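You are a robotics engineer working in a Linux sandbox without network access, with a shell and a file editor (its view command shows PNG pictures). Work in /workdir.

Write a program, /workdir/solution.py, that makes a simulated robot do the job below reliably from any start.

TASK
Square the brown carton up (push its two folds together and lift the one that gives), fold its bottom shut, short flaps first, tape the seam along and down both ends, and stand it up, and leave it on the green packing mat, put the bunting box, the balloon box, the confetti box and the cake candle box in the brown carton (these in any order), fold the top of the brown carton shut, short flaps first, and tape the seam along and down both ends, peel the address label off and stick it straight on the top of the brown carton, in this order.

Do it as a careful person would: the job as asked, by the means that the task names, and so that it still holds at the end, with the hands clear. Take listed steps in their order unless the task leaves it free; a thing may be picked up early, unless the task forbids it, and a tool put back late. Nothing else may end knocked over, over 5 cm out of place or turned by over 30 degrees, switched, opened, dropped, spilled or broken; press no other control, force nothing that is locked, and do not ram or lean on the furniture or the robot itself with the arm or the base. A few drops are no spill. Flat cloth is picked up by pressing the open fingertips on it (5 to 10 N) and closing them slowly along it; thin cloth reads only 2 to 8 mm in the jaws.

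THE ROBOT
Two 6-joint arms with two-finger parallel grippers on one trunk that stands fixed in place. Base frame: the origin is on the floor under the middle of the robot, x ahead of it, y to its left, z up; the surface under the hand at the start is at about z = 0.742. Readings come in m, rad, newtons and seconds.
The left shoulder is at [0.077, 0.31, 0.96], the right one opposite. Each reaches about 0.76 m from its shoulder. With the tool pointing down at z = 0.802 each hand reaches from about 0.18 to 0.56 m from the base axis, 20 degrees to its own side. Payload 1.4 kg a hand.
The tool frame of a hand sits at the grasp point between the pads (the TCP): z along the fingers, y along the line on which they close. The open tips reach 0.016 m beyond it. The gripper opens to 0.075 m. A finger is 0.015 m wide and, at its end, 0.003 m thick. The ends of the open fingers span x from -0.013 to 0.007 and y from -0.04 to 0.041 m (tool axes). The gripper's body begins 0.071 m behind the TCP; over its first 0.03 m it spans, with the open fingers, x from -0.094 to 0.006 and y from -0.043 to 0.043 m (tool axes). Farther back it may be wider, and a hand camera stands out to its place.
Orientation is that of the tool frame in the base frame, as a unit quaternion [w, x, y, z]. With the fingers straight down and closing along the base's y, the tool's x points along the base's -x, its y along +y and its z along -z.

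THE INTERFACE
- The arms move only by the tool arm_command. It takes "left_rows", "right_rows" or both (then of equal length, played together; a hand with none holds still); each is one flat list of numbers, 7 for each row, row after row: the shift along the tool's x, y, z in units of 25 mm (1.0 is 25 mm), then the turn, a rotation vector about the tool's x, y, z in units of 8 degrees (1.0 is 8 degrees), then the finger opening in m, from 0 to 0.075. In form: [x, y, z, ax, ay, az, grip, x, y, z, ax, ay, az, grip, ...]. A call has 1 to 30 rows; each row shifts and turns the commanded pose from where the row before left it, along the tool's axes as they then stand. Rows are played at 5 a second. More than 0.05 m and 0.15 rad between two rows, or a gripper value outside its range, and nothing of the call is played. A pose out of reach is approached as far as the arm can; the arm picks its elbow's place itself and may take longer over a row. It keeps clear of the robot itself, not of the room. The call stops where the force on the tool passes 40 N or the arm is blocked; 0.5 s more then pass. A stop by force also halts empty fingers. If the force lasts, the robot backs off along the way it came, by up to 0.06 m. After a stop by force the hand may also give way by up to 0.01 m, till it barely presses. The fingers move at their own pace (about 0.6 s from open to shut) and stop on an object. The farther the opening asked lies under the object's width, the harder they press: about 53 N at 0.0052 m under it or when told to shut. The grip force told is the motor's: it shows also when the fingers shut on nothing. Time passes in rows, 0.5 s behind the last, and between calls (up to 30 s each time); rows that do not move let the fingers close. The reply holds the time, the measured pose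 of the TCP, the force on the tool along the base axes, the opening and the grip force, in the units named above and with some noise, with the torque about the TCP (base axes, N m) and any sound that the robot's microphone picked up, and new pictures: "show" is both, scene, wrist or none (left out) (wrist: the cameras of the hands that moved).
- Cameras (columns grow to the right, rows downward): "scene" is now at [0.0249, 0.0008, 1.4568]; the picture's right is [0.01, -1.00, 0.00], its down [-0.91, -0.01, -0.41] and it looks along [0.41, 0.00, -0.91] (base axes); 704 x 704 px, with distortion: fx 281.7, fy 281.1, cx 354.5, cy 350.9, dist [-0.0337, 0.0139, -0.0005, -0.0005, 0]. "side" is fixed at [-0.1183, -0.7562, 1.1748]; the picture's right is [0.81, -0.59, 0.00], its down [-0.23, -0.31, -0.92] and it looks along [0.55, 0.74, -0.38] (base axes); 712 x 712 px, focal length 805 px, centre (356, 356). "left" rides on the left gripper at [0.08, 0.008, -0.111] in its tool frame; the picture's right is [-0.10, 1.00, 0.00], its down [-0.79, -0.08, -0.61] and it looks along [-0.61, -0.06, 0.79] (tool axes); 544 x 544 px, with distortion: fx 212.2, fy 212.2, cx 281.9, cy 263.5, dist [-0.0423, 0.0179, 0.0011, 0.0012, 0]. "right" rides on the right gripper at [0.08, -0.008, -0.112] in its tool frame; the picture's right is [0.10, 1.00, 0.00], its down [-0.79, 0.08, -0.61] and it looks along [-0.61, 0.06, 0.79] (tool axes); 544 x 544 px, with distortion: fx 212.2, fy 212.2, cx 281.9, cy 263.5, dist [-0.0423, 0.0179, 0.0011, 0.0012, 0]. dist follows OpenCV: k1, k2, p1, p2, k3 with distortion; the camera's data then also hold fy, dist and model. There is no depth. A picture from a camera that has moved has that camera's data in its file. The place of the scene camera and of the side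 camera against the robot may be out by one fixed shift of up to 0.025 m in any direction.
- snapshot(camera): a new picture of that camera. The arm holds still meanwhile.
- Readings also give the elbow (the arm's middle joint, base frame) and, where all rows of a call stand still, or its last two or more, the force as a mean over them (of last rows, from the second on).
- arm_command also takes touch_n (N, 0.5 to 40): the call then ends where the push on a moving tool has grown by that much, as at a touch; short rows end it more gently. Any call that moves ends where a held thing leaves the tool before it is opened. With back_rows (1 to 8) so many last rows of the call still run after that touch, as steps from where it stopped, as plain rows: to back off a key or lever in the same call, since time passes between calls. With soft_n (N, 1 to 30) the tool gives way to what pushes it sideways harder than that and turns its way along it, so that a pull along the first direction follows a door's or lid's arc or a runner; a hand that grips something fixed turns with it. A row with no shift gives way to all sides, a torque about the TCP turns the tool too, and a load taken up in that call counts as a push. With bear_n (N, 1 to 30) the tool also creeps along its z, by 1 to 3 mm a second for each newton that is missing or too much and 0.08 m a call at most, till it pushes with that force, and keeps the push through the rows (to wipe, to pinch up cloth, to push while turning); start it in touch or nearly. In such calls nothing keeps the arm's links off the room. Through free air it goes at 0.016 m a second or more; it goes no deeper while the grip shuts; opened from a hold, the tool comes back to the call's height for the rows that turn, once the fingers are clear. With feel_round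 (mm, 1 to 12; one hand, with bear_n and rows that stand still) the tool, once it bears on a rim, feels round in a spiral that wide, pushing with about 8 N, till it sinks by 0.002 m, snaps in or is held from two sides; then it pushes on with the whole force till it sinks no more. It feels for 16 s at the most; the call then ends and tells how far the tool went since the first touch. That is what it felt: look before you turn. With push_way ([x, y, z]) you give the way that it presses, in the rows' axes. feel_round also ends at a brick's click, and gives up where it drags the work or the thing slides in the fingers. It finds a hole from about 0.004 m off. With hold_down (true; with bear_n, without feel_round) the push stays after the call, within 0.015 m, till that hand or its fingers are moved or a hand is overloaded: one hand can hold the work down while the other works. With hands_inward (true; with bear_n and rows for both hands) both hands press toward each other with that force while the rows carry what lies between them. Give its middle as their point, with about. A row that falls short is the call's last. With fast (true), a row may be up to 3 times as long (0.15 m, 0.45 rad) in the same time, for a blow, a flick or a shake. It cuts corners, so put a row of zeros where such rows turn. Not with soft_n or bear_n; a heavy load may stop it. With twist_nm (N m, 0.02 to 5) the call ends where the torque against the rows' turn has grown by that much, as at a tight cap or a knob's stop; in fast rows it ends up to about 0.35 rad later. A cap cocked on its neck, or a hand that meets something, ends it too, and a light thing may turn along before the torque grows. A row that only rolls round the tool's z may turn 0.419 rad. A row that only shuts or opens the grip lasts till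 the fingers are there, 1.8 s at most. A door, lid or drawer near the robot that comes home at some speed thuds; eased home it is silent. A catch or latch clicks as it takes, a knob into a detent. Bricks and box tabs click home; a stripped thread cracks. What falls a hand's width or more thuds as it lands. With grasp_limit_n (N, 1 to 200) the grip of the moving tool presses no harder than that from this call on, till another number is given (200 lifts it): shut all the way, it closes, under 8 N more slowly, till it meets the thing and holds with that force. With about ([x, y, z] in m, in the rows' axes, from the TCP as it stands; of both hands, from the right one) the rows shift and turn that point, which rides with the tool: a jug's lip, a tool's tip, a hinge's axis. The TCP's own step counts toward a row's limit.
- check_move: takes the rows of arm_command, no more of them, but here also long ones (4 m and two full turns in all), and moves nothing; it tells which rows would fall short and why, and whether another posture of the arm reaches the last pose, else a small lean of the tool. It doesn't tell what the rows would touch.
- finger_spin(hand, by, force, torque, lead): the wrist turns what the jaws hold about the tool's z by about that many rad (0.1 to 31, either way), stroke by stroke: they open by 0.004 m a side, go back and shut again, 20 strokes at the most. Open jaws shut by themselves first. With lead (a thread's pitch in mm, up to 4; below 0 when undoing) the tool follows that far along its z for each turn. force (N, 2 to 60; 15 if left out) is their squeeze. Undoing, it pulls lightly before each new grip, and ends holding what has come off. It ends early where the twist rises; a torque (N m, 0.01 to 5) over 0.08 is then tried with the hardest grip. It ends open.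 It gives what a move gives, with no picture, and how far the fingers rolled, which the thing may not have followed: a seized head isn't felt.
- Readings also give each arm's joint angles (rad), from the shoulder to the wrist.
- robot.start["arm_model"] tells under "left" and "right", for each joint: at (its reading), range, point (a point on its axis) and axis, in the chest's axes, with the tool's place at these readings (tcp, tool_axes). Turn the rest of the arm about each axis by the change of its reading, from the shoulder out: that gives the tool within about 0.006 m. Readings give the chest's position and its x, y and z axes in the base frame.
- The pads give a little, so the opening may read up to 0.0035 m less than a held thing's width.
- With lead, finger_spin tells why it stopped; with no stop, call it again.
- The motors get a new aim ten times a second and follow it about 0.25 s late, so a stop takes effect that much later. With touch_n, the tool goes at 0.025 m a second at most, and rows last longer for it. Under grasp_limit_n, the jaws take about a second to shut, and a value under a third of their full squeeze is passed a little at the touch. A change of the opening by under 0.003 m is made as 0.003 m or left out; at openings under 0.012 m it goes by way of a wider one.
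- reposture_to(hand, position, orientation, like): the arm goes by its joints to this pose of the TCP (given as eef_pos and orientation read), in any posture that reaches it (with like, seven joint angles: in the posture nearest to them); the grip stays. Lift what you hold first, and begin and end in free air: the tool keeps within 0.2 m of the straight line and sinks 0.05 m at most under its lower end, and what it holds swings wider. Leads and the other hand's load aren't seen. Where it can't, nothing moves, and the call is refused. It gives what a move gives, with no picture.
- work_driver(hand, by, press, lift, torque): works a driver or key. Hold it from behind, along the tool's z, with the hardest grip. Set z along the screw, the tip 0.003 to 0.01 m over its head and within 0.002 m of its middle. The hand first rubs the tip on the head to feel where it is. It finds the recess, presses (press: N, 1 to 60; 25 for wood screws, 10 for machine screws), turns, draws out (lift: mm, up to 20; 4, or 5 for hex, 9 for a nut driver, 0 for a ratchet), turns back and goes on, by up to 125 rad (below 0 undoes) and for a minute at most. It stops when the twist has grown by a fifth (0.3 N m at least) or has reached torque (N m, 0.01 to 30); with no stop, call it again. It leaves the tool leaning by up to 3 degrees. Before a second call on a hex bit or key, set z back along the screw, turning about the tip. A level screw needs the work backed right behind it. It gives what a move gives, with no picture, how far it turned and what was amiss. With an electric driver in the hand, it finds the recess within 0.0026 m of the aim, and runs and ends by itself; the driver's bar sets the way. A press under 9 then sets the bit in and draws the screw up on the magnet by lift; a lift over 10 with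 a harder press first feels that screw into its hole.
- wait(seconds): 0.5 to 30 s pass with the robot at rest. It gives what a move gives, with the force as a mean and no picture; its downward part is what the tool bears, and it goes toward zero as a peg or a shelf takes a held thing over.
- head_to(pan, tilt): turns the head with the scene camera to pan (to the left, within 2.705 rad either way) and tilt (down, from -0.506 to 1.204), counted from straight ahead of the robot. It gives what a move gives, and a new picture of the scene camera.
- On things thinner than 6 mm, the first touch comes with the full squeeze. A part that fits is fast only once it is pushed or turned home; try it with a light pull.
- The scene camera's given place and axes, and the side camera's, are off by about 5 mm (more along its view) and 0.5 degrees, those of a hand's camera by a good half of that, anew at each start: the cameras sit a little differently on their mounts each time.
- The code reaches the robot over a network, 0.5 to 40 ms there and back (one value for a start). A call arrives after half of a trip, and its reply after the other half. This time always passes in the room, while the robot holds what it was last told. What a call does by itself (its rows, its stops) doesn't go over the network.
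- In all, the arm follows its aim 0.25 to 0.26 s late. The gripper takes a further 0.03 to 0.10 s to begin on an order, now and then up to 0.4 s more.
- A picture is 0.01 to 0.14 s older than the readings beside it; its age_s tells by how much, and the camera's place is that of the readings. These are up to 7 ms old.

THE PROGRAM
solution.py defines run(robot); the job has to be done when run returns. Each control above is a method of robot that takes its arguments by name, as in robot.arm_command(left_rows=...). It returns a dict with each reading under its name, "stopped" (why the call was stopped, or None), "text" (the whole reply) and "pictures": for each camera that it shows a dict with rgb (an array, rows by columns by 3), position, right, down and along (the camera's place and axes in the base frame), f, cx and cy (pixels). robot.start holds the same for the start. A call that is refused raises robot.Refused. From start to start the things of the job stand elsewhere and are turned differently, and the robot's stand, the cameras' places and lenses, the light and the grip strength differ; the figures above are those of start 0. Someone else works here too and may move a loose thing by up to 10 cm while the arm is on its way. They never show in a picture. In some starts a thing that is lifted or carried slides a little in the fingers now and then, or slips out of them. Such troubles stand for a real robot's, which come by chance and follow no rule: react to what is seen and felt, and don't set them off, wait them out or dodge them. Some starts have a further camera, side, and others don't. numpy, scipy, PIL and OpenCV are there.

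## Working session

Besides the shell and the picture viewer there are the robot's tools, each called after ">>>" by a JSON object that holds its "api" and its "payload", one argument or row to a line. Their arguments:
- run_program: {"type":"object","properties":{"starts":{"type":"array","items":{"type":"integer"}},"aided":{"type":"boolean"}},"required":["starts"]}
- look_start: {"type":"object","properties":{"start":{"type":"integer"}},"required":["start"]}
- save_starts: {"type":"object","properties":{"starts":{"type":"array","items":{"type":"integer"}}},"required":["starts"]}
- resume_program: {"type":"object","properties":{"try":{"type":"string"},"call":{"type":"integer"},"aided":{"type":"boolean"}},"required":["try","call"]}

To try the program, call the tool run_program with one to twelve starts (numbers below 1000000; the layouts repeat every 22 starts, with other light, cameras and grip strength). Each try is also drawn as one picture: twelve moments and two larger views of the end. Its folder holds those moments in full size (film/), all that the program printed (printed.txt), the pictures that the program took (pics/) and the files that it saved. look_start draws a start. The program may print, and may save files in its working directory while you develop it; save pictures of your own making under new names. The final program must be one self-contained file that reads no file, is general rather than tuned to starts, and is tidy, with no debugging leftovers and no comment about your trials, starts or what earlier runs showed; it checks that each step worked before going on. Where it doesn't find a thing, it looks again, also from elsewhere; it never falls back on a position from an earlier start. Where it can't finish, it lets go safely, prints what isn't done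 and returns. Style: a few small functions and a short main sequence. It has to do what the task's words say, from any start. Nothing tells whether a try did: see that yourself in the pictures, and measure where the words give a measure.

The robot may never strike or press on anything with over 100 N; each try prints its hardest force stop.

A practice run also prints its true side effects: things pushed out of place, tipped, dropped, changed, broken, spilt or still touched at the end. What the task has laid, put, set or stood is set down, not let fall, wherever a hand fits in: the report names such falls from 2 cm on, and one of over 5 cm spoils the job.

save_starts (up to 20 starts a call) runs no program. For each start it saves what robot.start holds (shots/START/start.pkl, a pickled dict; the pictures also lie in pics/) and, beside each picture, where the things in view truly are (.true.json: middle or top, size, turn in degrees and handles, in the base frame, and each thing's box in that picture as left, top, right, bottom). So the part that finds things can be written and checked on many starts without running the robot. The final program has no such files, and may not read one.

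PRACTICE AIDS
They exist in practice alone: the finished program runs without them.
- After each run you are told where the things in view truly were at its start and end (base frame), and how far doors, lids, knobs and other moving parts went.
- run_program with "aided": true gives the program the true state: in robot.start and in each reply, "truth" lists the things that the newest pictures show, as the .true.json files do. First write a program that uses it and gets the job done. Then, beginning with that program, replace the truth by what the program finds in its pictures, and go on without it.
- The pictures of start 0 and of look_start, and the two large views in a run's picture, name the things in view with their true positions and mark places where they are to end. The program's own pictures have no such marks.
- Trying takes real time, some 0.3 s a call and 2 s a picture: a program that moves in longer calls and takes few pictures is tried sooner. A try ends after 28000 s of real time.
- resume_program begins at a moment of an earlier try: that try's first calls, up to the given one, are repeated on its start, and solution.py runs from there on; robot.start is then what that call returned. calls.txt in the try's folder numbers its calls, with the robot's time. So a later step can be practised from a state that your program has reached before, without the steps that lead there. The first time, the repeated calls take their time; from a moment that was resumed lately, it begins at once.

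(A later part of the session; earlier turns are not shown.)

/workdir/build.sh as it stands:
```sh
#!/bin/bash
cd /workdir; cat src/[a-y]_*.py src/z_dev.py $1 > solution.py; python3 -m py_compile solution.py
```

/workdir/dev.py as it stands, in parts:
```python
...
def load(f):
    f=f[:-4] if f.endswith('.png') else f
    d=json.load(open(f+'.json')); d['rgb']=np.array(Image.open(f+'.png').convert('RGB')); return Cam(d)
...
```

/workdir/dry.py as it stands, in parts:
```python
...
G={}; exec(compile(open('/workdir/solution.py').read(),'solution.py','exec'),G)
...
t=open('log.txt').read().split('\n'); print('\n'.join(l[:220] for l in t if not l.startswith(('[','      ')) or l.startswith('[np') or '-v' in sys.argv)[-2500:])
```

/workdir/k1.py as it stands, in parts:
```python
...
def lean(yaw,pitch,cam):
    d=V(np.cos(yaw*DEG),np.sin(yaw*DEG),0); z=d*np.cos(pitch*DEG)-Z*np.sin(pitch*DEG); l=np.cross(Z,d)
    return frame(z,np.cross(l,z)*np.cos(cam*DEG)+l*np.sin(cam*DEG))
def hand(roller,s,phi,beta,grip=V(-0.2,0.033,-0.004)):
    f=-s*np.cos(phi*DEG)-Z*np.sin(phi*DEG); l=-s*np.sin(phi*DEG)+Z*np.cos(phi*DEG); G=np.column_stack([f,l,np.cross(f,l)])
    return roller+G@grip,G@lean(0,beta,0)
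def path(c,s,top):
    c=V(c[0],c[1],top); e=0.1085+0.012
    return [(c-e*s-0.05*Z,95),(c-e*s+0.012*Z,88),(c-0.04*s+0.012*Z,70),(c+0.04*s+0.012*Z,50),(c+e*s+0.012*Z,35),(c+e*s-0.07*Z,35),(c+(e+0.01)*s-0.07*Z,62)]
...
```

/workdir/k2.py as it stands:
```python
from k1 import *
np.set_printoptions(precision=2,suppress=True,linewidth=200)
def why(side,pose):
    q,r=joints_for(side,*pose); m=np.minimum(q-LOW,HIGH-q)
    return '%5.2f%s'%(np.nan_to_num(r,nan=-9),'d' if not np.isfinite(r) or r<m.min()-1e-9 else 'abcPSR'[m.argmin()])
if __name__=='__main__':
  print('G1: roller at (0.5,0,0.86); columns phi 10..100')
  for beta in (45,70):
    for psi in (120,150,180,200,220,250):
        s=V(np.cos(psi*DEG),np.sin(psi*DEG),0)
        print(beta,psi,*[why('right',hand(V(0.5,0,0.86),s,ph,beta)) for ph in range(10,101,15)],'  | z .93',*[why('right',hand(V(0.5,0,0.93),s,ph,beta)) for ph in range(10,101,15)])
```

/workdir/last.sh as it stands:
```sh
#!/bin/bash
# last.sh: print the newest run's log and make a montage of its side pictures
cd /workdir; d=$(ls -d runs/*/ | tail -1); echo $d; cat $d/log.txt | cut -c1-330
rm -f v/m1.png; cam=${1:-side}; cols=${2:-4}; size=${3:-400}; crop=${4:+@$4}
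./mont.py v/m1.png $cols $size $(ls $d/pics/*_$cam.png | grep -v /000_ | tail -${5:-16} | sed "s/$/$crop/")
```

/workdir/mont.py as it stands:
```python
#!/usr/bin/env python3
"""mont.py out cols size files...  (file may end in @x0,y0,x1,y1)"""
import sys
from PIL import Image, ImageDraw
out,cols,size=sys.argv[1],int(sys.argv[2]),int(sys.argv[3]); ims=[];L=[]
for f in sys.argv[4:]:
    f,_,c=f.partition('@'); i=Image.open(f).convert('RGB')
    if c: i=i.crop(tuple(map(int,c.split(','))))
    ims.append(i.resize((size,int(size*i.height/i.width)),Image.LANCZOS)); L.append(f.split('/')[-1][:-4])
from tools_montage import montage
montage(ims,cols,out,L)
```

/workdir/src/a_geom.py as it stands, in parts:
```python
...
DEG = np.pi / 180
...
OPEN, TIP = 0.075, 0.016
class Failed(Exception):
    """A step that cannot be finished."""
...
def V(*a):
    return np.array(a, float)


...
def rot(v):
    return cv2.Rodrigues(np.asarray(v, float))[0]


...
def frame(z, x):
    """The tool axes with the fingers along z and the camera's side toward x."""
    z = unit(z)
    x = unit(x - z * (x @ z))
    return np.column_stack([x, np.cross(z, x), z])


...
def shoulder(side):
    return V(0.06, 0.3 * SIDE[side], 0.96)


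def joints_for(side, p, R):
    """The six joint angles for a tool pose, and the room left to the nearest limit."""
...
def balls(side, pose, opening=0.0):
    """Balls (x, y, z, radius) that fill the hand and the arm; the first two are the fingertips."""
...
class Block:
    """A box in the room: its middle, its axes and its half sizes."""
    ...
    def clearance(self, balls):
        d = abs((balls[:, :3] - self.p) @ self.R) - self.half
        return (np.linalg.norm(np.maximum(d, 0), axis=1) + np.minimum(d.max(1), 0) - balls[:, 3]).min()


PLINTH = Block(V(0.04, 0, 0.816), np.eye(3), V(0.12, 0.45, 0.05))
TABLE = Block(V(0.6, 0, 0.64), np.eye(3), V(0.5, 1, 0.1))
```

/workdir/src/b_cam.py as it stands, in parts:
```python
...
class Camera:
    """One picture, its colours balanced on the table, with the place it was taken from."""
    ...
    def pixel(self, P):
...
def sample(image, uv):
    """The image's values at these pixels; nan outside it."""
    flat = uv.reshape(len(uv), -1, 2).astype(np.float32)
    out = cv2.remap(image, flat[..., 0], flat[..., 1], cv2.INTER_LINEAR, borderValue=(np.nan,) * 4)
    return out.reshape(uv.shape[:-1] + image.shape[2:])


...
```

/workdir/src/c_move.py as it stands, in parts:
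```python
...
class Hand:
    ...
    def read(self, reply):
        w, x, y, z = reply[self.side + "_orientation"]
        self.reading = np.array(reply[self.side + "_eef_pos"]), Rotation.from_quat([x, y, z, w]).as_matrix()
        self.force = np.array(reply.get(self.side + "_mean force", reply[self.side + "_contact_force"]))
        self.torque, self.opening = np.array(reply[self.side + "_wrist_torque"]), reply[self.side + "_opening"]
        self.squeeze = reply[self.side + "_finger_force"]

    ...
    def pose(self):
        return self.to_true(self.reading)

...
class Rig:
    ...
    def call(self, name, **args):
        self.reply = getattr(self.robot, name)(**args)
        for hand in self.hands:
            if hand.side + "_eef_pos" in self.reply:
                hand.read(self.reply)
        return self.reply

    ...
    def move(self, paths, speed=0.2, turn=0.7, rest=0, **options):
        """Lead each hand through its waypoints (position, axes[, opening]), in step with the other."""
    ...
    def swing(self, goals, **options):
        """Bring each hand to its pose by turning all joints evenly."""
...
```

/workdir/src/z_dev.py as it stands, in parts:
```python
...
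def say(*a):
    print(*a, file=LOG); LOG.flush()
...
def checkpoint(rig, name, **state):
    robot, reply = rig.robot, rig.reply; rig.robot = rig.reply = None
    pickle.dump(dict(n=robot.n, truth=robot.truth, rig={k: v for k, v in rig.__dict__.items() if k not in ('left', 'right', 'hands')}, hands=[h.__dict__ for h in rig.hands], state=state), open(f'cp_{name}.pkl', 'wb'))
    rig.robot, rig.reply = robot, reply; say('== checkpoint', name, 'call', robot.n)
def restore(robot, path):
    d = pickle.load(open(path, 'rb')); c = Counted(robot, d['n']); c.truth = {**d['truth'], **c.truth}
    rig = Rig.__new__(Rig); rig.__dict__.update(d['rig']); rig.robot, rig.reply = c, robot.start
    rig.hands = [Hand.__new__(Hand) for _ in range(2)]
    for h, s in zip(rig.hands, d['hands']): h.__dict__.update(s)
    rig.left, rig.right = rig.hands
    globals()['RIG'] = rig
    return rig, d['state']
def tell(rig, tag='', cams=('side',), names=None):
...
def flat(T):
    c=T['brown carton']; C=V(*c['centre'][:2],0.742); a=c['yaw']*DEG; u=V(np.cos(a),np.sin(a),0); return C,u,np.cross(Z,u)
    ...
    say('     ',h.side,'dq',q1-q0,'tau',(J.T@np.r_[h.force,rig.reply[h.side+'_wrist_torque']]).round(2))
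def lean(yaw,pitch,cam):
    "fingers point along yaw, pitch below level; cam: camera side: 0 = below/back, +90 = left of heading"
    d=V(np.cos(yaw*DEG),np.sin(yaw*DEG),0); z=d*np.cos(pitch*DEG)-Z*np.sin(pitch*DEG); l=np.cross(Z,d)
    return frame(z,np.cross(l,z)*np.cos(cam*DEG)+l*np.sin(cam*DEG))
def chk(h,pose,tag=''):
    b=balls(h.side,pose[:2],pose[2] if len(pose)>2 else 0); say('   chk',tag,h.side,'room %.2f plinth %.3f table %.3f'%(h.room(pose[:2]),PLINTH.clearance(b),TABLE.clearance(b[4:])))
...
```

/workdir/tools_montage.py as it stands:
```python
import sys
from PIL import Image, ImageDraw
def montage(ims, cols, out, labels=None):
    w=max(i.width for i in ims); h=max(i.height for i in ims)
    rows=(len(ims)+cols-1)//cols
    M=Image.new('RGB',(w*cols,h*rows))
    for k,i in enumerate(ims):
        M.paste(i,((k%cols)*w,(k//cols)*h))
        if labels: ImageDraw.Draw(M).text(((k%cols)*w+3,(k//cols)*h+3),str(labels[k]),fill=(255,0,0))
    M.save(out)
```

View /workdir/v/m1.png

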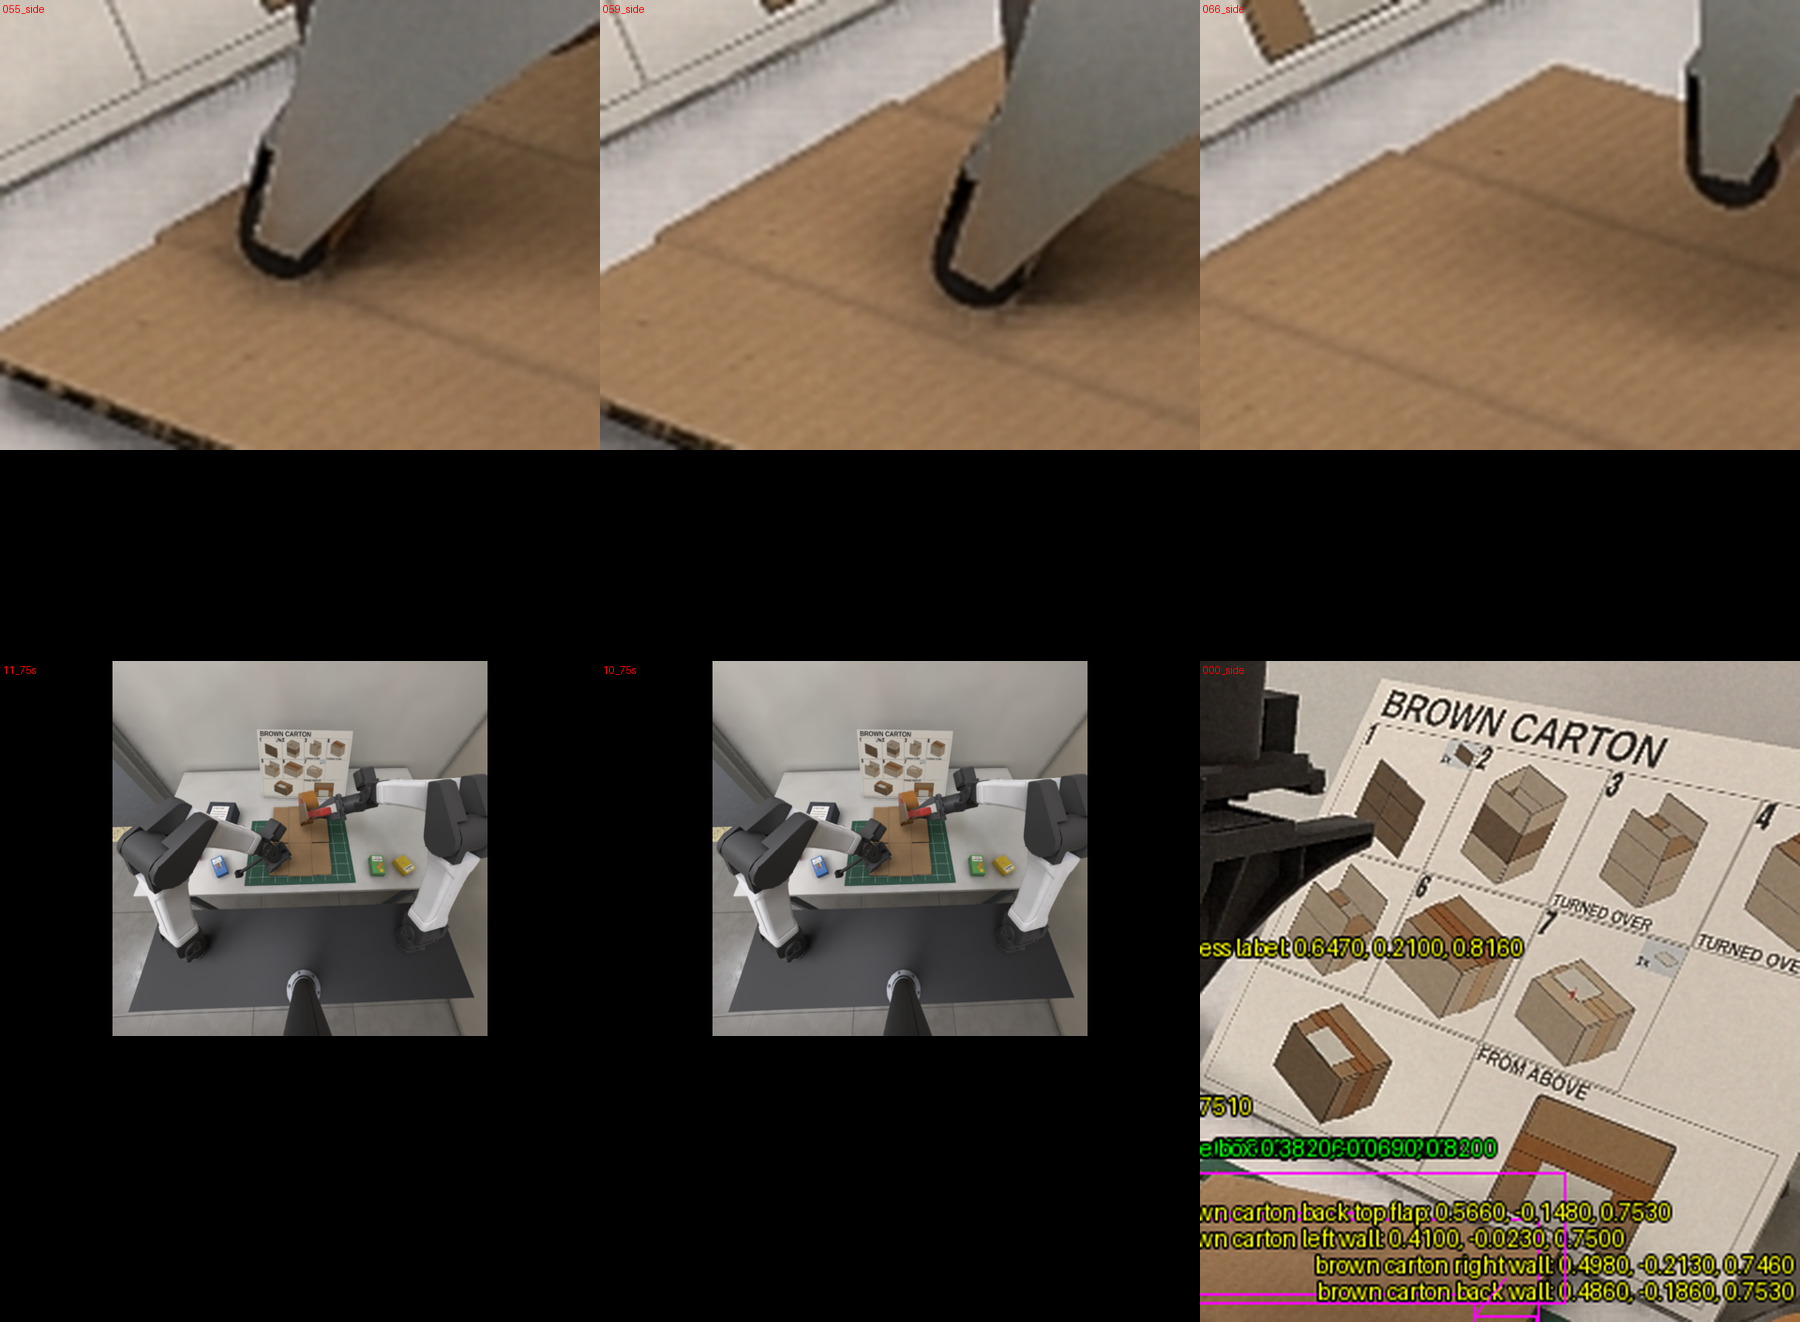

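```bash
cd /workdir && cat e6.py | cut -c1-260; cat > k3.py <<'EOF'
from k1 import *
def low(p,Rm,g=0.075):
    up=Rm[:,1]*np.sign(Rm[2,1]); return (p-Rm[:,2]*TIP+up*(g/2+0.0015),Rm,g)
def ok(side,pose):
    b=balls(side,pose[:2],pose[2]); r=joints_for(side,*pose[:2])[1]
    return r>0.08 and PLINTH.clearance(b)>0.015
for side in ('left',):
  for pitch,g in ((24,0.075),(32,0.0)):
    for cam in (90,-90):
      print(side,'pitch',pitch,'cam',cam)
      for y in (-0.05,0.05,0.15):
        row=[]
        for hd in (30,0,-20,-35,-50,-70,-90):
            xs=[x for x in np.arange(0.24,0.7,0.01) if ok(side,low(V(x,y,0.748),lean(hd,pitch,cam),g))]
            row.append('%4d: '%hd+('%.2f-%.2f'%(xs[0],xs[-1]) if xs else '    -    '))
        print('  y',y,*row)
EOF
python3 k3.py 2>/dev/null
```

```text
def experiment(robot):
    rig,st=restore(robot,'/workdir/runs/021_start18/cp_bent.pkl'); L,R=rig.hands; T=rig.robot.truth
    C,u,v=flat(T); RR=lean(50,70,0); RL=lean(-75,32,-90)
    L.aim=L.reading
    far=C+0.075*u-0.1335*v+0.004*Z; e=C+0.075*u+0.0505*v+0.0065*Z
    rig.move({L:[(L.goal[0]+0.03*v+0.05*Z,L.goal[1])],R:[(R.goal[0]+0.03*Z-0.03*v,R.goal[1]),tip(far-0.01*v+0.03*Z,RR),tip(far-0.01*v,RR),tip(far,RR)]},speed=0.08,rest=2)
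    rig.move({L:[low(e+0.1*v+0.05*Z,RL,0),low(e+0.1*v+0.003*Z,RL,0)]},speed=0.08,rest=1); tell(rig,'before',('side','left'))
    for k in (-0.02,0.0,0.015,0.03):
        rig.move({L:[low(e-k*v,RL,0)],R:[tip(far+max(k,0)*v*0.5,RR)]},speed=0.03,rest=2); tell(rig,'in %.3f'%k,('side','left'))
    checkpoint(rig,'in',e=e,RL=RL)
    for g in (0.008,0.016,0.03,0.045,0.06,0.075):
        rig.move({L:[low(e-k*v,RL,g)]},speed=0.02,rest=3); tell(rig,'open %.3f'%g,('side','left')); say(L.opening,L.squeeze)
    checkpoint(rig,'open',e=e,RL=RL)
    rig.move({L:[low(e+0.01*v,RL,0)],R:[tip(far,RR)]},speed=0.04,rest=2); tell(rig,'shut',('side','left'))
left pitch 24 cam 90
  y -0.05   30:     -        0: 0.37-0.63  -20: 0.40-0.69  -35: 0.40-0.69  -50: 0.39-0.69  -70: 0.35-0.67  -90: 0.30-0.31
  y 0.05   30: 0.34-0.59    0: 0.38-0.69  -20: 0.41-0.69  -35: 0.41-0.69  -50: 0.40-0.69  -70: 0.36-0.44  -90:     -    
  y 0.15   30: 0.34-0.67    0: 0.40-0.69  -20: 0.44-0.69  -35: 0.46-0.69  -50: 0.43-0.69  -70:     -      -90:     -    
left pitch 24 cam -90
  y -0.05   30:     -        0: 0.50-0.69  -20: 0.38-0.69  -35: 0.36-0.69  -50: 0.34-0.66  -70: 0.32-0.61  -90: 0.29-0.54
  y 0.05   30:     -        0: 0.41-0.69  -20: 0.40-0.69  -35: 0.39-0.69  -50: 0.36-0.69  -70: 0.32-0.63  -90: 0.29-0.55
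  y 0.15   30:     -        0: 0.45-0.69  -20: 0.45-0.69  -35: 0.41-0.69  -50: 0.34-0.69  -70: 0.32-0.63  -90: 0.29-0.53
left pitch 32 cam 90
  y -0.05   30: 0.34-0.36    0: 0.37-0.62  -20: 0.40-0.68  -35: 0.40-0.69  -50: 0.39-0.69  -70: 0.35-0.52  -90:     -    
  y 0.05   30: 0.34-0.58    0: 0.38-0.69  -20: 0.41-0.69  -35: 0.41-0.69  -50: 0.40-0.69  -70:     -      -90:     -    
  y 0.15   30: 0.34-0.67    0: 0.40-0.69  -20: 0.43-0.69  -35: 0.42-0.69  -50: 0.40-0.51  -70:     -      -90:     -    
left pitch 32 cam -90
  y -0.05   30:     -        0: 0.59-0.69  -20: 0.38-0.69  -35: 0.36-0.69  -50: 0.34-0.66  -70: 0.32-0.60  -90: 0.29-0.53
  y 0.05   30:     -        0: 0.47-0.69  -20: 0.39-0.69  -35: 0.37-0.69  -50: 0.34-0.68  -70: 0.32-0.62  -90: 0.29-0.54
  y 0.15   30:     -        0: 0.42-0.69  -20: 0.42-0.69  -35: 0.38-0.69  -50: 0.34-0.69  -70: 0.32-0.62  -90: 0.29-0.53
```

```bash
cd /workdir && cat > k4.py <<'EOF'
from k2 import *
def hand2(roller,s,phi,K,grip=V(-0.19,0.033,-0.004)):
    f=-s*np.cos(phi*DEG)-Z*np.sin(phi*DEG); l=-s*np.sin(phi*DEG)+Z*np.cos(phi*DEG); G=np.column_stack([f,l,np.cross(f,l)])
    return roller+G@grip,G@K
def score(side,pose):
    r=np.nan_to_num(joints_for(side,*pose)[1],nan=-9)
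    return min(r,PLINTH.clearance(balls(side,pose,0.022))*10) if r>0 else r
if __name__=='__main__':
 for side in ('right','left'):
  for name,Ks in (('G1',[(b,lean(0,b,0)) for b in (42,55)]),('G2',[(b,lean(180,b,0)) for b in (60,90,115,135)])):
    for b,K in Ks:
        row=[]
        for x in (0.36,0.42,0.48,0.54):
            best=[]
            for psi in range(60,260,10):
                s=V(np.cos(psi*DEG),np.sin(psi*DEG),0)
                for y in (-0.15,-0.05,0.05,0.15):
                    m=9
                    for top in (0.922,0.85):
                        for r,ph in path((x,y),s,top):
                            m=min(m,score(side,hand2(r,s,ph,K)))
                            if best and m<max(best)[0]: break
                    best.append((m,psi,y))
            row.append('%5.2f(psi %3d y%5.2f)'%max(best))
        print(side,name,b,*row)
EOF
python3 k4.py 2>/dev/null
```

```text
right G1 42 -0.44(psi 190 y-0.05) -0.38(psi 170 y-0.15) -0.51(psi 160 y-0.15) -0.62(psi 150 y-0.05)
right G1 55 -0.29(psi 180 y-0.05) -0.38(psi 160 y-0.15) -0.28(psi 160 y-0.15) -0.40(psi 150 y-0.15)
right G2 60 -0.30(psi 150 y 0.15) -0.26(psi 150 y 0.15) -0.14(psi 140 y 0.15)  0.04(psi 130 y 0.15)
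right G2 90  0.10(psi 100 y-0.05)  0.35(psi 110 y-0.05)  0.46(psi 110 y-0.05)  0.50(psi 100 y-0.15)
right G2 115  0.15(psi 160 y 0.05)  0.32(psi 110 y-0.15)  0.51(psi 120 y-0.15)  0.41(psi 110 y-0.15)
right G2 135  0.27(psi 140 y-0.15)  0.15(psi 130 y-0.15)  0.01(psi 120 y-0.15) -0.33(psi 120 y-0.15)
left G1 42 -0.43(psi 110 y 0.05) -0.46(psi 100 y 0.05) -0.49(psi 120 y 0.15) -0.55(psi 110 y 0.15)
left G1 55 -0.31(psi 100 y 0.05) -0.27(psi 120 y 0.15) -0.28(psi 120 y 0.15) -0.47(psi 100 y 0.05)
left G2 60 -0.59(psi  60 y-0.15) -0.41(psi  60 y-0.15) -0.24(psi  60 y-0.15) -0.05(psi  60 y-0.15)
left G2 90  0.15(psi  60 y 0.15)  0.30(psi  60 y 0.15)  0.43(psi  60 y 0.15)  0.55(psi  60 y 0.05)
left G2 115  0.49(psi  70 y 0.05)  0.55(psi  70 y 0.05)  0.51(psi  80 y 0.15)  0.41(psi  80 y 0.15)
left G2 135  0.21(psi  90 y 0.15)  0.23(psi  80 y 0.15)  0.02(psi  80 y 0.15) -0.23(psi  80 y 0.15)
```

```bash
cd /workdir && cat > e10.py <<'EOF'
def gunpose(roller,s,phi,K,grip):
    f=-s*np.cos(phi*DEG)-Z*np.sin(phi*DEG); l=-s*np.sin(phi*DEG)+Z*np.cos(phi*DEG); G=np.column_stack([f,l,np.cross(f,l)])
    return roller+G@grip,G@K
def experiment(robot):
    rig,st=restore(robot,'/workdir/runs/023_start18/cp_gun.pkl'); L,R=rig.hands; T=rig.robot.truth
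    K=lean(0,71,0); grip=V(-0.217,0.033,-0.004); s=V(np.cos(112*DEG),np.sin(112*DEG),0); P=V(0.39,-0.04,0.752+0.012)
    g=lambda r,ph:gunpose(r,s,ph,K,grip); ph=16
    for r in (P+0.08*Z,P-0.02*Z,P+0.1*Y-0.02*Z): chk(R,g(r,ph))
    rig.swing({R:g(P+0.08*Z,ph)})
    def show(tag):
        rig.call('snapshot',camera='side'); t=rig.robot.now.get('red tape gun',{}); say(rig.robot.n,tag,R.pose[0],R.force,R.torque,t.get('centre'),t.get('yaw'),t.get('tilt'),[n for n in rig.robot.now if 'carton' not in n and 'box' not in n and 'gun' not in n and 'mat' not in n and 'label' not in n])
    for dz in (0.015,):
        rig.move({R:[g(P-dz*Z,ph)]},speed=0.05,rest=2); show('press %.2f'%dz)
    for d in (0.03,0.08):
        rig.move({R:[g(P-dz*Z+d*Y,ph)]},speed=0.05,rest=2); show('drag %.2f'%d)
    rig.move({R:[g(P+0.08*Z+0.08*Y,ph)]},speed=0.05,rest=2); show('lift'); rig.call('snapshot',camera='scene')
EOF
./build.sh e10.py && ./dry.py 18
```

```text
EXC
   chk  right room -0.06 plinth 0.042 table 0.137
   chk  right room -0.06 plinth -0.050 table 0.037
   chk  right room -0.12 plinth -0.048 table 0.037
Traceback (most recent call last):
  File "solution.py", line 491, in run
    try: experiment(robot)
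  File "solution.py", line 534, in experiment
    rig.swing({R:g(P+0.08*Z,ph)})
    ~~~~~~~~~^^^^^^^^^^^^^^^^^^^^
  File "solution.py", line 392, in swing
    raise Failed(f"a pose of the {hand.side} hand is out of reach")
Failed: a pose of the right hand is out of reach
```

```bash
cd /workdir && cat > k3.py <<'EOF'
from k1 import *
def low(p,Rm,g=0.075):
    up=Rm[:,1]*np.sign(Rm[2,1]); return (p-Rm[:,2]*TIP+up*(g/2+0.0015),Rm,g)
def ok(side,pose):
    b=balls(side,pose[:2],pose[2]); r=joints_for(side,*pose[:2])[1]
    return r>0.1 and PLINTH.clearance(b)>0.012 and TABLE.clearance(b[6:])>0.004
for side,g in (('right',0.075),('left',0.0)):
  for pitch in (32,38,44):
    for cam in (90,-90):
      for y in (-0.1,0.05):
        row=[]
        for hd in (-20,0):
          for gam in (-20,0,20):
            xs=[x for x in np.arange(0.28,0.6,0.01) if ok(side,low(V(x,y,0.748),lean(hd,pitch,cam)@rot(Y*gam*DEG),g))]
            row.append('hd%3d g%3d: '%(hd,gam)+('%.2f'%xs[0] if xs else '  - '))
        print(side,pitch,'cam%4d'%cam,'y%5.2f'%y,*row)
EOF
python3 k3.py 2>/dev/null
cat > b1.py <<'EOF'
import pickle,numpy as np,cv2
from tgrid import *
ims=[];L=[]
for i in (0,3,5,7):
    d=pickle.load(open(f'runs/025_start{i}/survey.pkl','rb')); cam=Camera(d['shots'][1]); m=d['truth']['green packing mat']['top']
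    a=np.arange(0.45,-0.45,-0.001); b=np.arange(0.32,0.1,-0.001)
    P=V(*m)+a[None,:,None]*Y+b[:,None,None]*X; im=Image.fromarray(np.nan_to_num(sample(cam.rgb.astype(np.float32),cam.pixel(P))).astype(np.uint8)); dr=ImageDraw.Draw(im)
    for k in (0.16,0.2,0.25): dr.line([0,(0.32-k)*1000,60,(0.32-k)*1000],fill='red')
    ims.append(im); L.append(str(i))
montage(ims,2,'v/m1.png',L)
EOF
python3 b1.py
```

```text
right 32 cam  90 y-0.10 hd-20 g-20:   -  hd-20 g  0:   -  hd-20 g 20: 0.54 hd  0 g-20: 0.58 hd  0 g  0: 0.40 hd  0 g 20: 0.39
right 32 cam  90 y 0.05 hd-20 g-20:   -  hd-20 g  0:   -  hd-20 g 20:   -  hd  0 g-20:   -  hd  0 g  0:   -  hd  0 g 20: 0.44
right 32 cam -90 y-0.10 hd-20 g-20: 0.34 hd-20 g  0: 0.32 hd-20 g 20: 0.31 hd  0 g-20: 0.36 hd  0 g  0: 0.34 hd  0 g 20: 0.32
right 32 cam -90 y 0.05 hd-20 g-20: 0.34 hd-20 g  0: 0.32 hd-20 g 20:   -  hd  0 g-20: 0.34 hd  0 g  0: 0.34 hd  0 g 20: 0.32
right 38 cam  90 y-0.10 hd-20 g-20:   -  hd-20 g  0:   -  hd-20 g 20:   -  hd  0 g-20:   -  hd  0 g  0: 0.42 hd  0 g 20: 0.33
right 38 cam  90 y 0.05 hd-20 g-20:   -  hd-20 g  0:   -  hd-20 g 20:   -  hd  0 g-20:   -  hd  0 g  0:   -  hd  0 g 20: 0.49
right 38 cam -90 y-0.10 hd-20 g-20: 0.32 hd-20 g  0: 0.30 hd-20 g 20: 0.30 hd  0 g-20: 0.32 hd  0 g  0: 0.32 hd  0 g 20: 0.31
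right 38 cam -90 y 0.05 hd-20 g-20: 0.32 hd-20 g  0: 0.30 hd-20 g 20:   -  hd  0 g-20: 0.32 hd  0 g  0: 0.32 hd  0 g 20: 0.31
right 44 cam  90 y-0.10 hd-20 g-20:   -  hd-20 g  0:   -  hd-20 g 20:   -  hd  0 g-20:   -  hd  0 g  0: 0.43 hd  0 g 20: 0.31
right 44 cam  90 y 0.05 hd-20 g-20:   -  hd-20 g  0:   -  hd-20 g 20:   -  hd  0 g-20:   -  hd  0 g  0:   -  hd  0 g 20: 0.53
right 44 cam -90 y-0.10 hd-20 g-20: 0.29 hd-20 g  0: 0.29 hd-20 g 20: 0.28 hd  0 g-20: 0.29 hd  0 g  0: 0.29 hd  0 g 20: 0.29
right 44 cam -90 y 0.05 hd-20 g-20: 0.29 hd-20 g  0: 0.29 hd-20 g 20:   -  hd  0 g-20: 0.29 hd  0 g  0: 0.29 hd  0 g 20: 0.29
left 32 cam  90 y-0.10 hd-20 g-20: 0.38 hd-20 g  0: 0.39 hd-20 g 20:   -  hd  0 g-20: 0.39 hd  0 g  0: 0.37 hd  0 g 20:   - 
left 32 cam  90 y 0.05 hd-20 g-20: 0.40 hd-20 g  0: 0.41 hd-20 g 20:   -  hd  0 g-20: 0.41 hd  0 g  0: 0.38 hd  0 g 20:   - 
left 32 cam -90 y-0.10 hd-20 g-20: 0.52 hd-20 g  0: 0.39 hd-20 g 20:   -  hd  0 g-20:   -  hd  0 g  0:   -  hd  0 g 20:   - 
left 32 cam -90 y 0.05 hd-20 g-20: 0.40 hd-20 g  0: 0.39 hd-20 g 20:   -  hd  0 g-20:   -  hd  0 g  0: 0.49 hd  0 g 20:   - 
left 38 cam  90 y-0.10 hd-20 g-20: 0.35 hd-20 g  0: 0.36 hd-20 g 20: 0.36 hd  0 g-20: 0.36 hd  0 g  0: 0.35 hd  0 g 20:   - 
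left 38 cam  90 y 0.05 hd-20 g-20: 0.37 hd-20 g  0: 0.37 hd-20 g 20: 0.37 hd  0 g-20: 0.37 hd  0 g  0: 0.35 hd  0 g 20: 0.33
left 38 cam -90 y-0.10 hd-20 g-20: 0.54 hd-20 g  0: 0.41 hd-20 g 20: 0.33 hd  0 g-20:   -  hd  0 g  0:   -  hd  0 g 20: 0.58
left 38 cam -90 y 0.05 hd-20 g-20: 0.41 hd-20 g  0: 0.35 hd-20 g 20: 0.34 hd  0 g-20:   -  hd  0 g  0: 0.52 hd  0 g 20: 0.38
left 44 cam  90 y-0.10 hd-20 g-20: 0.32 hd-20 g  0: 0.34 hd-20 g 20: 0.35 hd  0 g-20: 0.34 hd  0 g  0: 0.34 hd  0 g 20:   - 
left 44 cam  90 y 0.05 hd-20 g-20: 0.33 hd-20 g  0: 0.34 hd-20 g 20: 0.35 hd  0 g-20: 0.34 hd  0 g  0: 0.34 hd  0 g 20: 0.32
left 44 cam -90 y-0.10 hd-20 g-20: 0.56 hd-20 g  0: 0.43 hd-20 g 20: 0.33 hd  0 g-20:   -  hd  0 g  0:   -  hd  0 g 20:   - 
left 44 cam -90 y 0.05 hd-20 g-20: 0.42 hd-20 g  0: 0.32 hd-20 g 20: 0.31 hd  0 g-20:   -  hd  0 g  0: 0.54 hd  0 g 20: 0.40
```

View /workdir/v/m1.png

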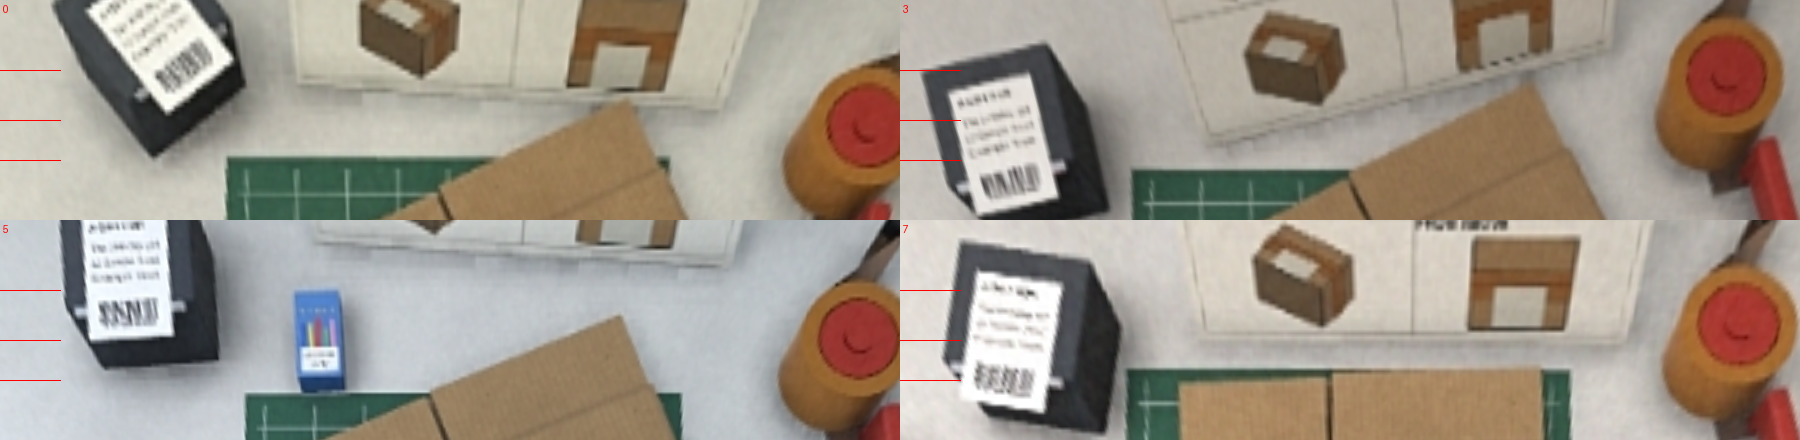

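```bash
cd /workdir && cat > src/d_plan.py <<'EOF'


# ---------------------------------------------------------------- choosing poses

def level(yaw):
    return V(np.cos(yaw), np.sin(yaw), 0)


def bearing(d):
    return np.arctan2(d[1], d[0])


def lean(yaw, pitch, camera=0):
    """Tool axes: fingers toward yaw and pitch below level; the camera under them (0), left (90) or right (-90)."""
    z, left = level(yaw * DEG) * np.cos(pitch * DEG) - Z * np.sin(pitch * DEG), level((yaw + 90) * DEG)
    return frame(z, np.cross(left, z) * np.cos(camera * DEG) + left * np.sin(camera * DEG))


def tips(p, R, opening=0.0):
    """The pose that has the middle of the fingertips at p."""
    return p - R[:, 2] * TIP, R, opening


def low_tip(p, R, opening):
    """The pose that has the lower finger's tip at p."""
    return tips(p + R[:, 1] * np.sign(R[2, 1]) * (opening / 2 + 0.0015), R, opening)


def apart(a, b):
    return (np.linalg.norm(a[:, None, :3] - b[None, :, :3], axis=2) - a[:, None, 3] - b[None, :, 3]).min()


def margin(hand, path, blocks=(), other=None):
    """The least room that a path leaves to the joints' limits and to the things around (m, roughly)."""
    least = 1.0
    for n, pose in enumerate(path):
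        room = joints_for(hand.side, *pose[:2])[1]
        if room < 0.03:
            return room - 1
        body = balls(hand.side, pose[:2], pose[2] if len(pose) > 2 else OPEN)
        least = min(least, 0.15 * room, PLINTH.clearance(body), TABLE.clearance(body[10:]) + 0.01,
                    *[block.clearance(body) for block in blocks])
        if other is not None:
            least = min(least, apart(body, other[min(n, len(other) - 1)]))
    return least


def choose(hand, options, blocks=(), other=None, enough=0.025):
    """The first of these paths that leaves enough room, or else the one that leaves most."""
    best, most = None, -np.inf
    for path in options:
        room = margin(hand, path, blocks, other)
        if room > most:
            best, most = path, room
        if most >= enough:
            break
    say('      choose', hand.side, '%.3f' % most, best[0][1][:, 2], best[0][1][:, 0])  # DEV
    if most < -0.01:
        raise Failed(f"there is no room for the {hand.side} hand")
    return best


def bodies(hand, path):
    return [balls(hand.side, pose[:2], pose[2] if len(pose) > 2 else OPEN) for pose in path]


def leanings(hand, p, pitches=(60, 50, 70, 40), turns=(0, 20, -20, 40, -40)):
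    """Easy tool axes for touching the point p from above."""
    ahead = bearing(p - shoulder(hand.side)) / DEG
    return [lean(ahead - hand.s * turn, pitch) for turn in turns for pitch in pitches]


def raised(pose, height):
    return (pose[0] + height * Z, *pose[1:])
EOF
python3 - <<'EOF'
import re
s=open('/workdir/src/z_dev.py').read()
i=s.index('def lean('); j=s.index('def chk(')
s=s[:i]+s[j:]
s+='''def truth_blocks(T,gun=None):
    out=[]
    for n,t in T.items():
        if n.endswith(' box') or n in ('label feeder','red tape gun'): out.append(Block(t['centre'],rot(Z*t['yaw']*DEG),V(*t['size'])/2))
    if gun and 'red tape gun' not in T: out.append(Block(V(gun[0],gun[1],0.769),rot(Z*gun[2]*DEG),V(0.307,0.125,0.058)/2))
    return out
def angles(T): return {n[13:].replace(' flap','').replace('bottom','B').replace('top','T'):t['now'] for n,t in T.items() if 'now' in t}
'''
open('/workdir/src/z_dev.py','w').write(s)
EOF
cat > e11.py <<'EOF'
def slide(rig,C,yaw,C1,yaw1,blocks):
    L,R=rig.hands; paths={}
    for h,k in ((L,-0.06),(R,0.19)):
        pts=[(C+0.075*level(yaw))*(1-t)+(C1+0.075*level(yaw1))*t+(k-0.075)*level(yaw+(yaw1-yaw)*t)+Z*(0.007-0.007) for t in np.linspace(0,1,4)]
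        paths[h]=choose(h,[[tips(p,rot(Z*(yaw1-yaw)*(t-0.5)*0.5)@Rm,0.04) for p,t in zip(pts,np.linspace(0,1,4))] for Rm in leanings(h,pts[1])],blocks,bodies(L,paths[L]) if h is R else None)
    rig.swing({h:raised(p[0],0.06) for h,p in paths.items()})
    rig.move({h:[p[0]] for h,p in paths.items()},speed=0.1,rest=1); say(L.force,R.force)
    rig.move({h:p[1:] for h,p in paths.items()},speed=0.08,rest=1); say(L.force,R.force)
    rig.move({h:[raised(p[-1],0.06)] for h,p in paths.items()},speed=0.1)
def experiment(robot):
    rig,st=restore(robot,'/workdir/runs/006_start7/cp_cal.pkl'); L,R=rig.hands; T=rig.robot.truth
    blocks=truth_blocks(T,(0.57,-0.32,14))
    C,u,v=flat(T); goal=V(0.485,0.03,0.742)
    slide(rig,C,bearing(u),goal,-90*DEG,blocks); tell(rig,'slid',('side','scene')); C,u,v=flat(T)
    if DRY: C=goal
    P=lambda a,b,c:C+a*u+b*v+c*Z; yaw=bearing(v)/DEG
    RL=lean(yaw,38,90)
    entry=[low_tip(P(0.07,-0.1265+k,0.0062),RL,OPEN) for k in (-0.008,0.004,0.05)]; say('entry',margin(L,entry,blocks))
    hold=choose(R,[[tips(P(0.19,0.02,0.0),Rm,0.06)] for Rm in leanings(R,P(0.19,0,0),turns=(20,40,0))],blocks,bodies(L,entry[-1:]))[0]
    rig.swing({L:raised(entry[0],0.06),R:raised(hold,0.05)})
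    rig.move({L:[raised(entry[0],0.012),entry[0]]},speed=0.05,rest=1); tell(rig,'before',('left',)); say(L.pose[0]-entry[0][0])
    rig.move({L:[entry[1]]},speed=0.02,rest=1); tell(rig,'in',('left',))
    rig.move({R:[raised(hold,-0.012)]},speed=0.08,rest=1)
    rig.move({L:[entry[2]]},speed=0.04,rest=1); tell(rig,'deep',('side','left'))
    rig.move({L:[entry[0]]},speed=0.06,rest=1); tell(rig,'out',('side','left'))
    checkpoint(rig,'bent',hold=hold)
EOF
./build.sh e11.py && ./dry.py 7
```

```text
entry 0.03855497271979311
== checkpoint bent call 43
```

```bash
cd /workdir && sed -i "s/say('      choose'/say('   choose'/" src/d_plan.py && ./build.sh e11.py && ./dry.py 7
```

```text
   choose left 0.067 [ 0.468 -0.177 -0.866] [-0.81   0.307 -0.5  ]
   choose right 0.030 [ 0.45   0.218 -0.866] [-0.78  -0.377 -0.5  ]
entry 0.03855497271979311
   choose right 0.034 [ 0.394  0.308 -0.866] [-0.683 -0.533 -0.5  ]
== checkpoint bent call 43
```

>>> {"api": "resume_program", "payload": {
  "try": "006_start7",
  "call": 25,
  "aided": true
}}

```text
start 7: the program ran to its end; ended at 59 s after 18 calls; force stops 2, the hardest at 53 N; side effects: post carton back is still touched; picture: runs/028_start7/film.png
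truly, at the start (base frame, m): brown carton middle [0.454, 0.11, 0.744], turned -88.0 degrees; green packing mat top [0.435, 0.05, 0.742], turned -90.0 degrees; bunting box middle [0.458, 0.515, 0.755], turned 44.0 degrees; brown carton inside top [0.41, 0.109, 0.82], turned -88.0 degrees; balloon box middle [0.323, -0.36, 0.758], turned -169.0 degrees; confetti box middle [0.325, -0.263, 0.757], turned -109.0 degrees; cake candle box middle [0.379, 0.318, 0.751], turned 25.0 degrees; address label middle [0.562, 0.345, 0.816], turned -98.0 degrees; brown carton back bottom flap middle [0.37, -0.042, 0.753], turned to 0.0 degrees (shut 90.0, open 0.0); brown carton left bottom flap middle [0.369, 0.138, 0.75], turned to 0.0 degrees (shut 90.0, open 0.0); brown carton right bottom flap middle [0.374, -0.072, 0.746], turned to -0.0 degrees (shut 90.0, open 0.0); brown carton front bottom flap middle [0.366, 0.107, 0.744], turned to 0.0 degrees (shut 90.0, open 0.0); brown carton left wall middle [0.454, 0.14, 0.75], turned to 2.0 degrees (shut 90.0, open 0.0); brown carton back wall middle [0.459, -0.04, 0.753], turned to 178.0 degrees (shut 90.0, open 0.0); brown carton left top flap middle [0.539, 0.142, 0.75], turned to 0.0 degrees (shut 90.0, open 0.0); label feeder middle [0.588, 0.341, 0.777], turned -98.0 degrees
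truly, at the end (base frame, m): brown carton middle [0.496, 0.101, 0.747], turned -96.0 degrees; green packing mat top [0.435, 0.05, 0.742], turned -90.0 degrees; bunting box middle [0.458, 0.515, 0.755], turned 44.0 degrees; brown carton inside top [0.452, 0.103, 0.824], turned -96.0 degrees; balloon box middle [0.323, -0.36, 0.758], turned -169.0 degrees; confetti box middle [0.325, -0.263, 0.757], turned -109.0 degrees; cake candle box middle [0.379, 0.318, 0.751], turned 25.0 degrees; address label middle [0.562, 0.345, 0.816], turned -98.0 degrees; brown carton right wall middle [0.479, -0.078, 0.744], turned to 2.0 degrees (shut 90.0, open 0.0); brown carton back wall middle [0.482, -0.048, 0.751], turned to 178.0 degrees (shut 90.0, open 0.0); brown carton right top flap middle [0.564, -0.086, 0.744], turned to 0.0 degrees (shut 90.0, open 0.0); brown carton right bottom flap middle [0.394, -0.07, 0.744], turned to 0.0 degrees (shut 90.0, open 0.0); brown carton back top flap middle [0.57, -0.056, 0.751], turned to 0.0 degrees (shut 90.0, open 0.0); brown carton back bottom flap middle [0.393, -0.039, 0.752], turned to -1.2 degrees (shut 90.0, open 0.0); brown carton front bottom flap middle [0.408, 0.11, 0.747], turned to -0.1 degrees (shut 90.0, open 0.0); brown carton left bottom flap middle [0.415, 0.139, 0.755], turned to 0.0 degrees (shut 90.0, open 0.0)
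truly, parts that move: brown carton back bottom flap turns from 90 (shut) to 0 (open) degrees: 0 at the start, -3.9 to 0 on the way, -1.2 at the end; brown carton left bottom flap turns from 90 (shut) to 0 (open) degrees: 0 at the start, 0 to 0 on the way, 0 at the end; brown carton right bottom flap turns from 90 (shut) to 0 (open) degrees: -0 at the start, -0 to -0 on the way, 0 at the end; brown carton front bottom flap turns from 90 (shut) to 0 (open) degrees: 0 at the start, -0.1 to 0.1 on the way, -0.1 at the end; brown carton left wall turns from 90 (shut) to 0 (open) degrees: 2 at the start, 2 to 2 on the way, 2 at the end; brown carton back wall turns from 90 (shut) to 0 (open) degrees: 178 at the start, 178 to 178 on the way, 178 at the end; brown carton left top flap turns from 90 (shut) to 0 (open) degrees: 0 at the start, 0 to 0 on the way, 0 at the end; brown carton front top flap turns from 90 (shut) to 0 (open) degrees: 0 at the start, 0 to 0.7 on the way, 0.7 at the end
```

```bash
cd /workdir && ./last.sh left 4 400 "" 4 | grep -v choose; d=$(ls -d runs/*/ | tail -1); ./mont.py v/m1.png 4 420 $(ls $d/pics/*_left.png | tail -4) $(ls $d/pics/*_side.png | tail -3) $(ls $d/pics/*_scene.png | tail -1)
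```

```text
runs/028_start7/
[-11.7   7.7  32.1] [-11.3  -5.5  30.6]
   [28] stop: stopped in row 3 (left hand): the force on the tool passed its limit at 47 N (the readings are from after the stop); the commanded pose is now the mea
[-3.7  2.8 17.2] [-4.  -1.3 10.7]
[31] slid L [0.476 0.093 0.81 ] [-1.  0.  1.] R [ 0.476 -0.166  0.81 ] [ 1. -0. -1.] 
       back T=0, back wall=178, brown carton [0.455, 0.11, 0.744] y-88.0 t0, front B=0, front T=0, left B=0, left T=0, left wall=2, right B=0
entry 0.021067341234070183
[34] before L [0.332 0.034 0.784] [-1.  1.  1.] R [ 0.478 -0.089  0.803] [-2. -0.  0.] 
       back B=0, back T=0, back wall=178, brown carton [0.455, 0.11, 0.744] y-88.0 t0, front B=0, front T=0, left B=0, left wall=2, right B=0
[-0.003 -0.002 -0.005]
[36] in L [0.344 0.036 0.786] [-1.  0.  0.] R [ 0.478 -0.089  0.803] [-1. -1.  0.] 
       back B=0, back T=0, back wall=178, brown carton [0.456, 0.11, 0.744] y-89.0 t0, front B=-0, front T=0, left B=0, left wall=2, right B=0
   [37] stop: stopped in row 5 (right hand): the force on the tool passed its limit at 53 N (the readings are from after the stop); the commanded pose is now the me
[40] deep L [0.386 0.041 0.788] [-6.  1.  5.] R [ 0.48 -0.09  0.77] [ 1. -0.  1.] 
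       back B=-4, back T=0, back wall=178, brown carton [0.496, 0.101, 0.747] y-96.0 t2, front B=-0, front T=1, left B=0, left wall=2, right B=0
[43] out L [0.332 0.034 0.785] [ 1. -1. -0.] R [ 0.48 -0.09  0.77] [ 2. -0.  2.] 
       back B=-1, back T=0, back wall=178, brown carton [0.496, 0.101, 0.747] y-96.0 t2, front B=-0, front T=1, left B=0, left wall=2, right B=0
== checkpoint bent call 43
```

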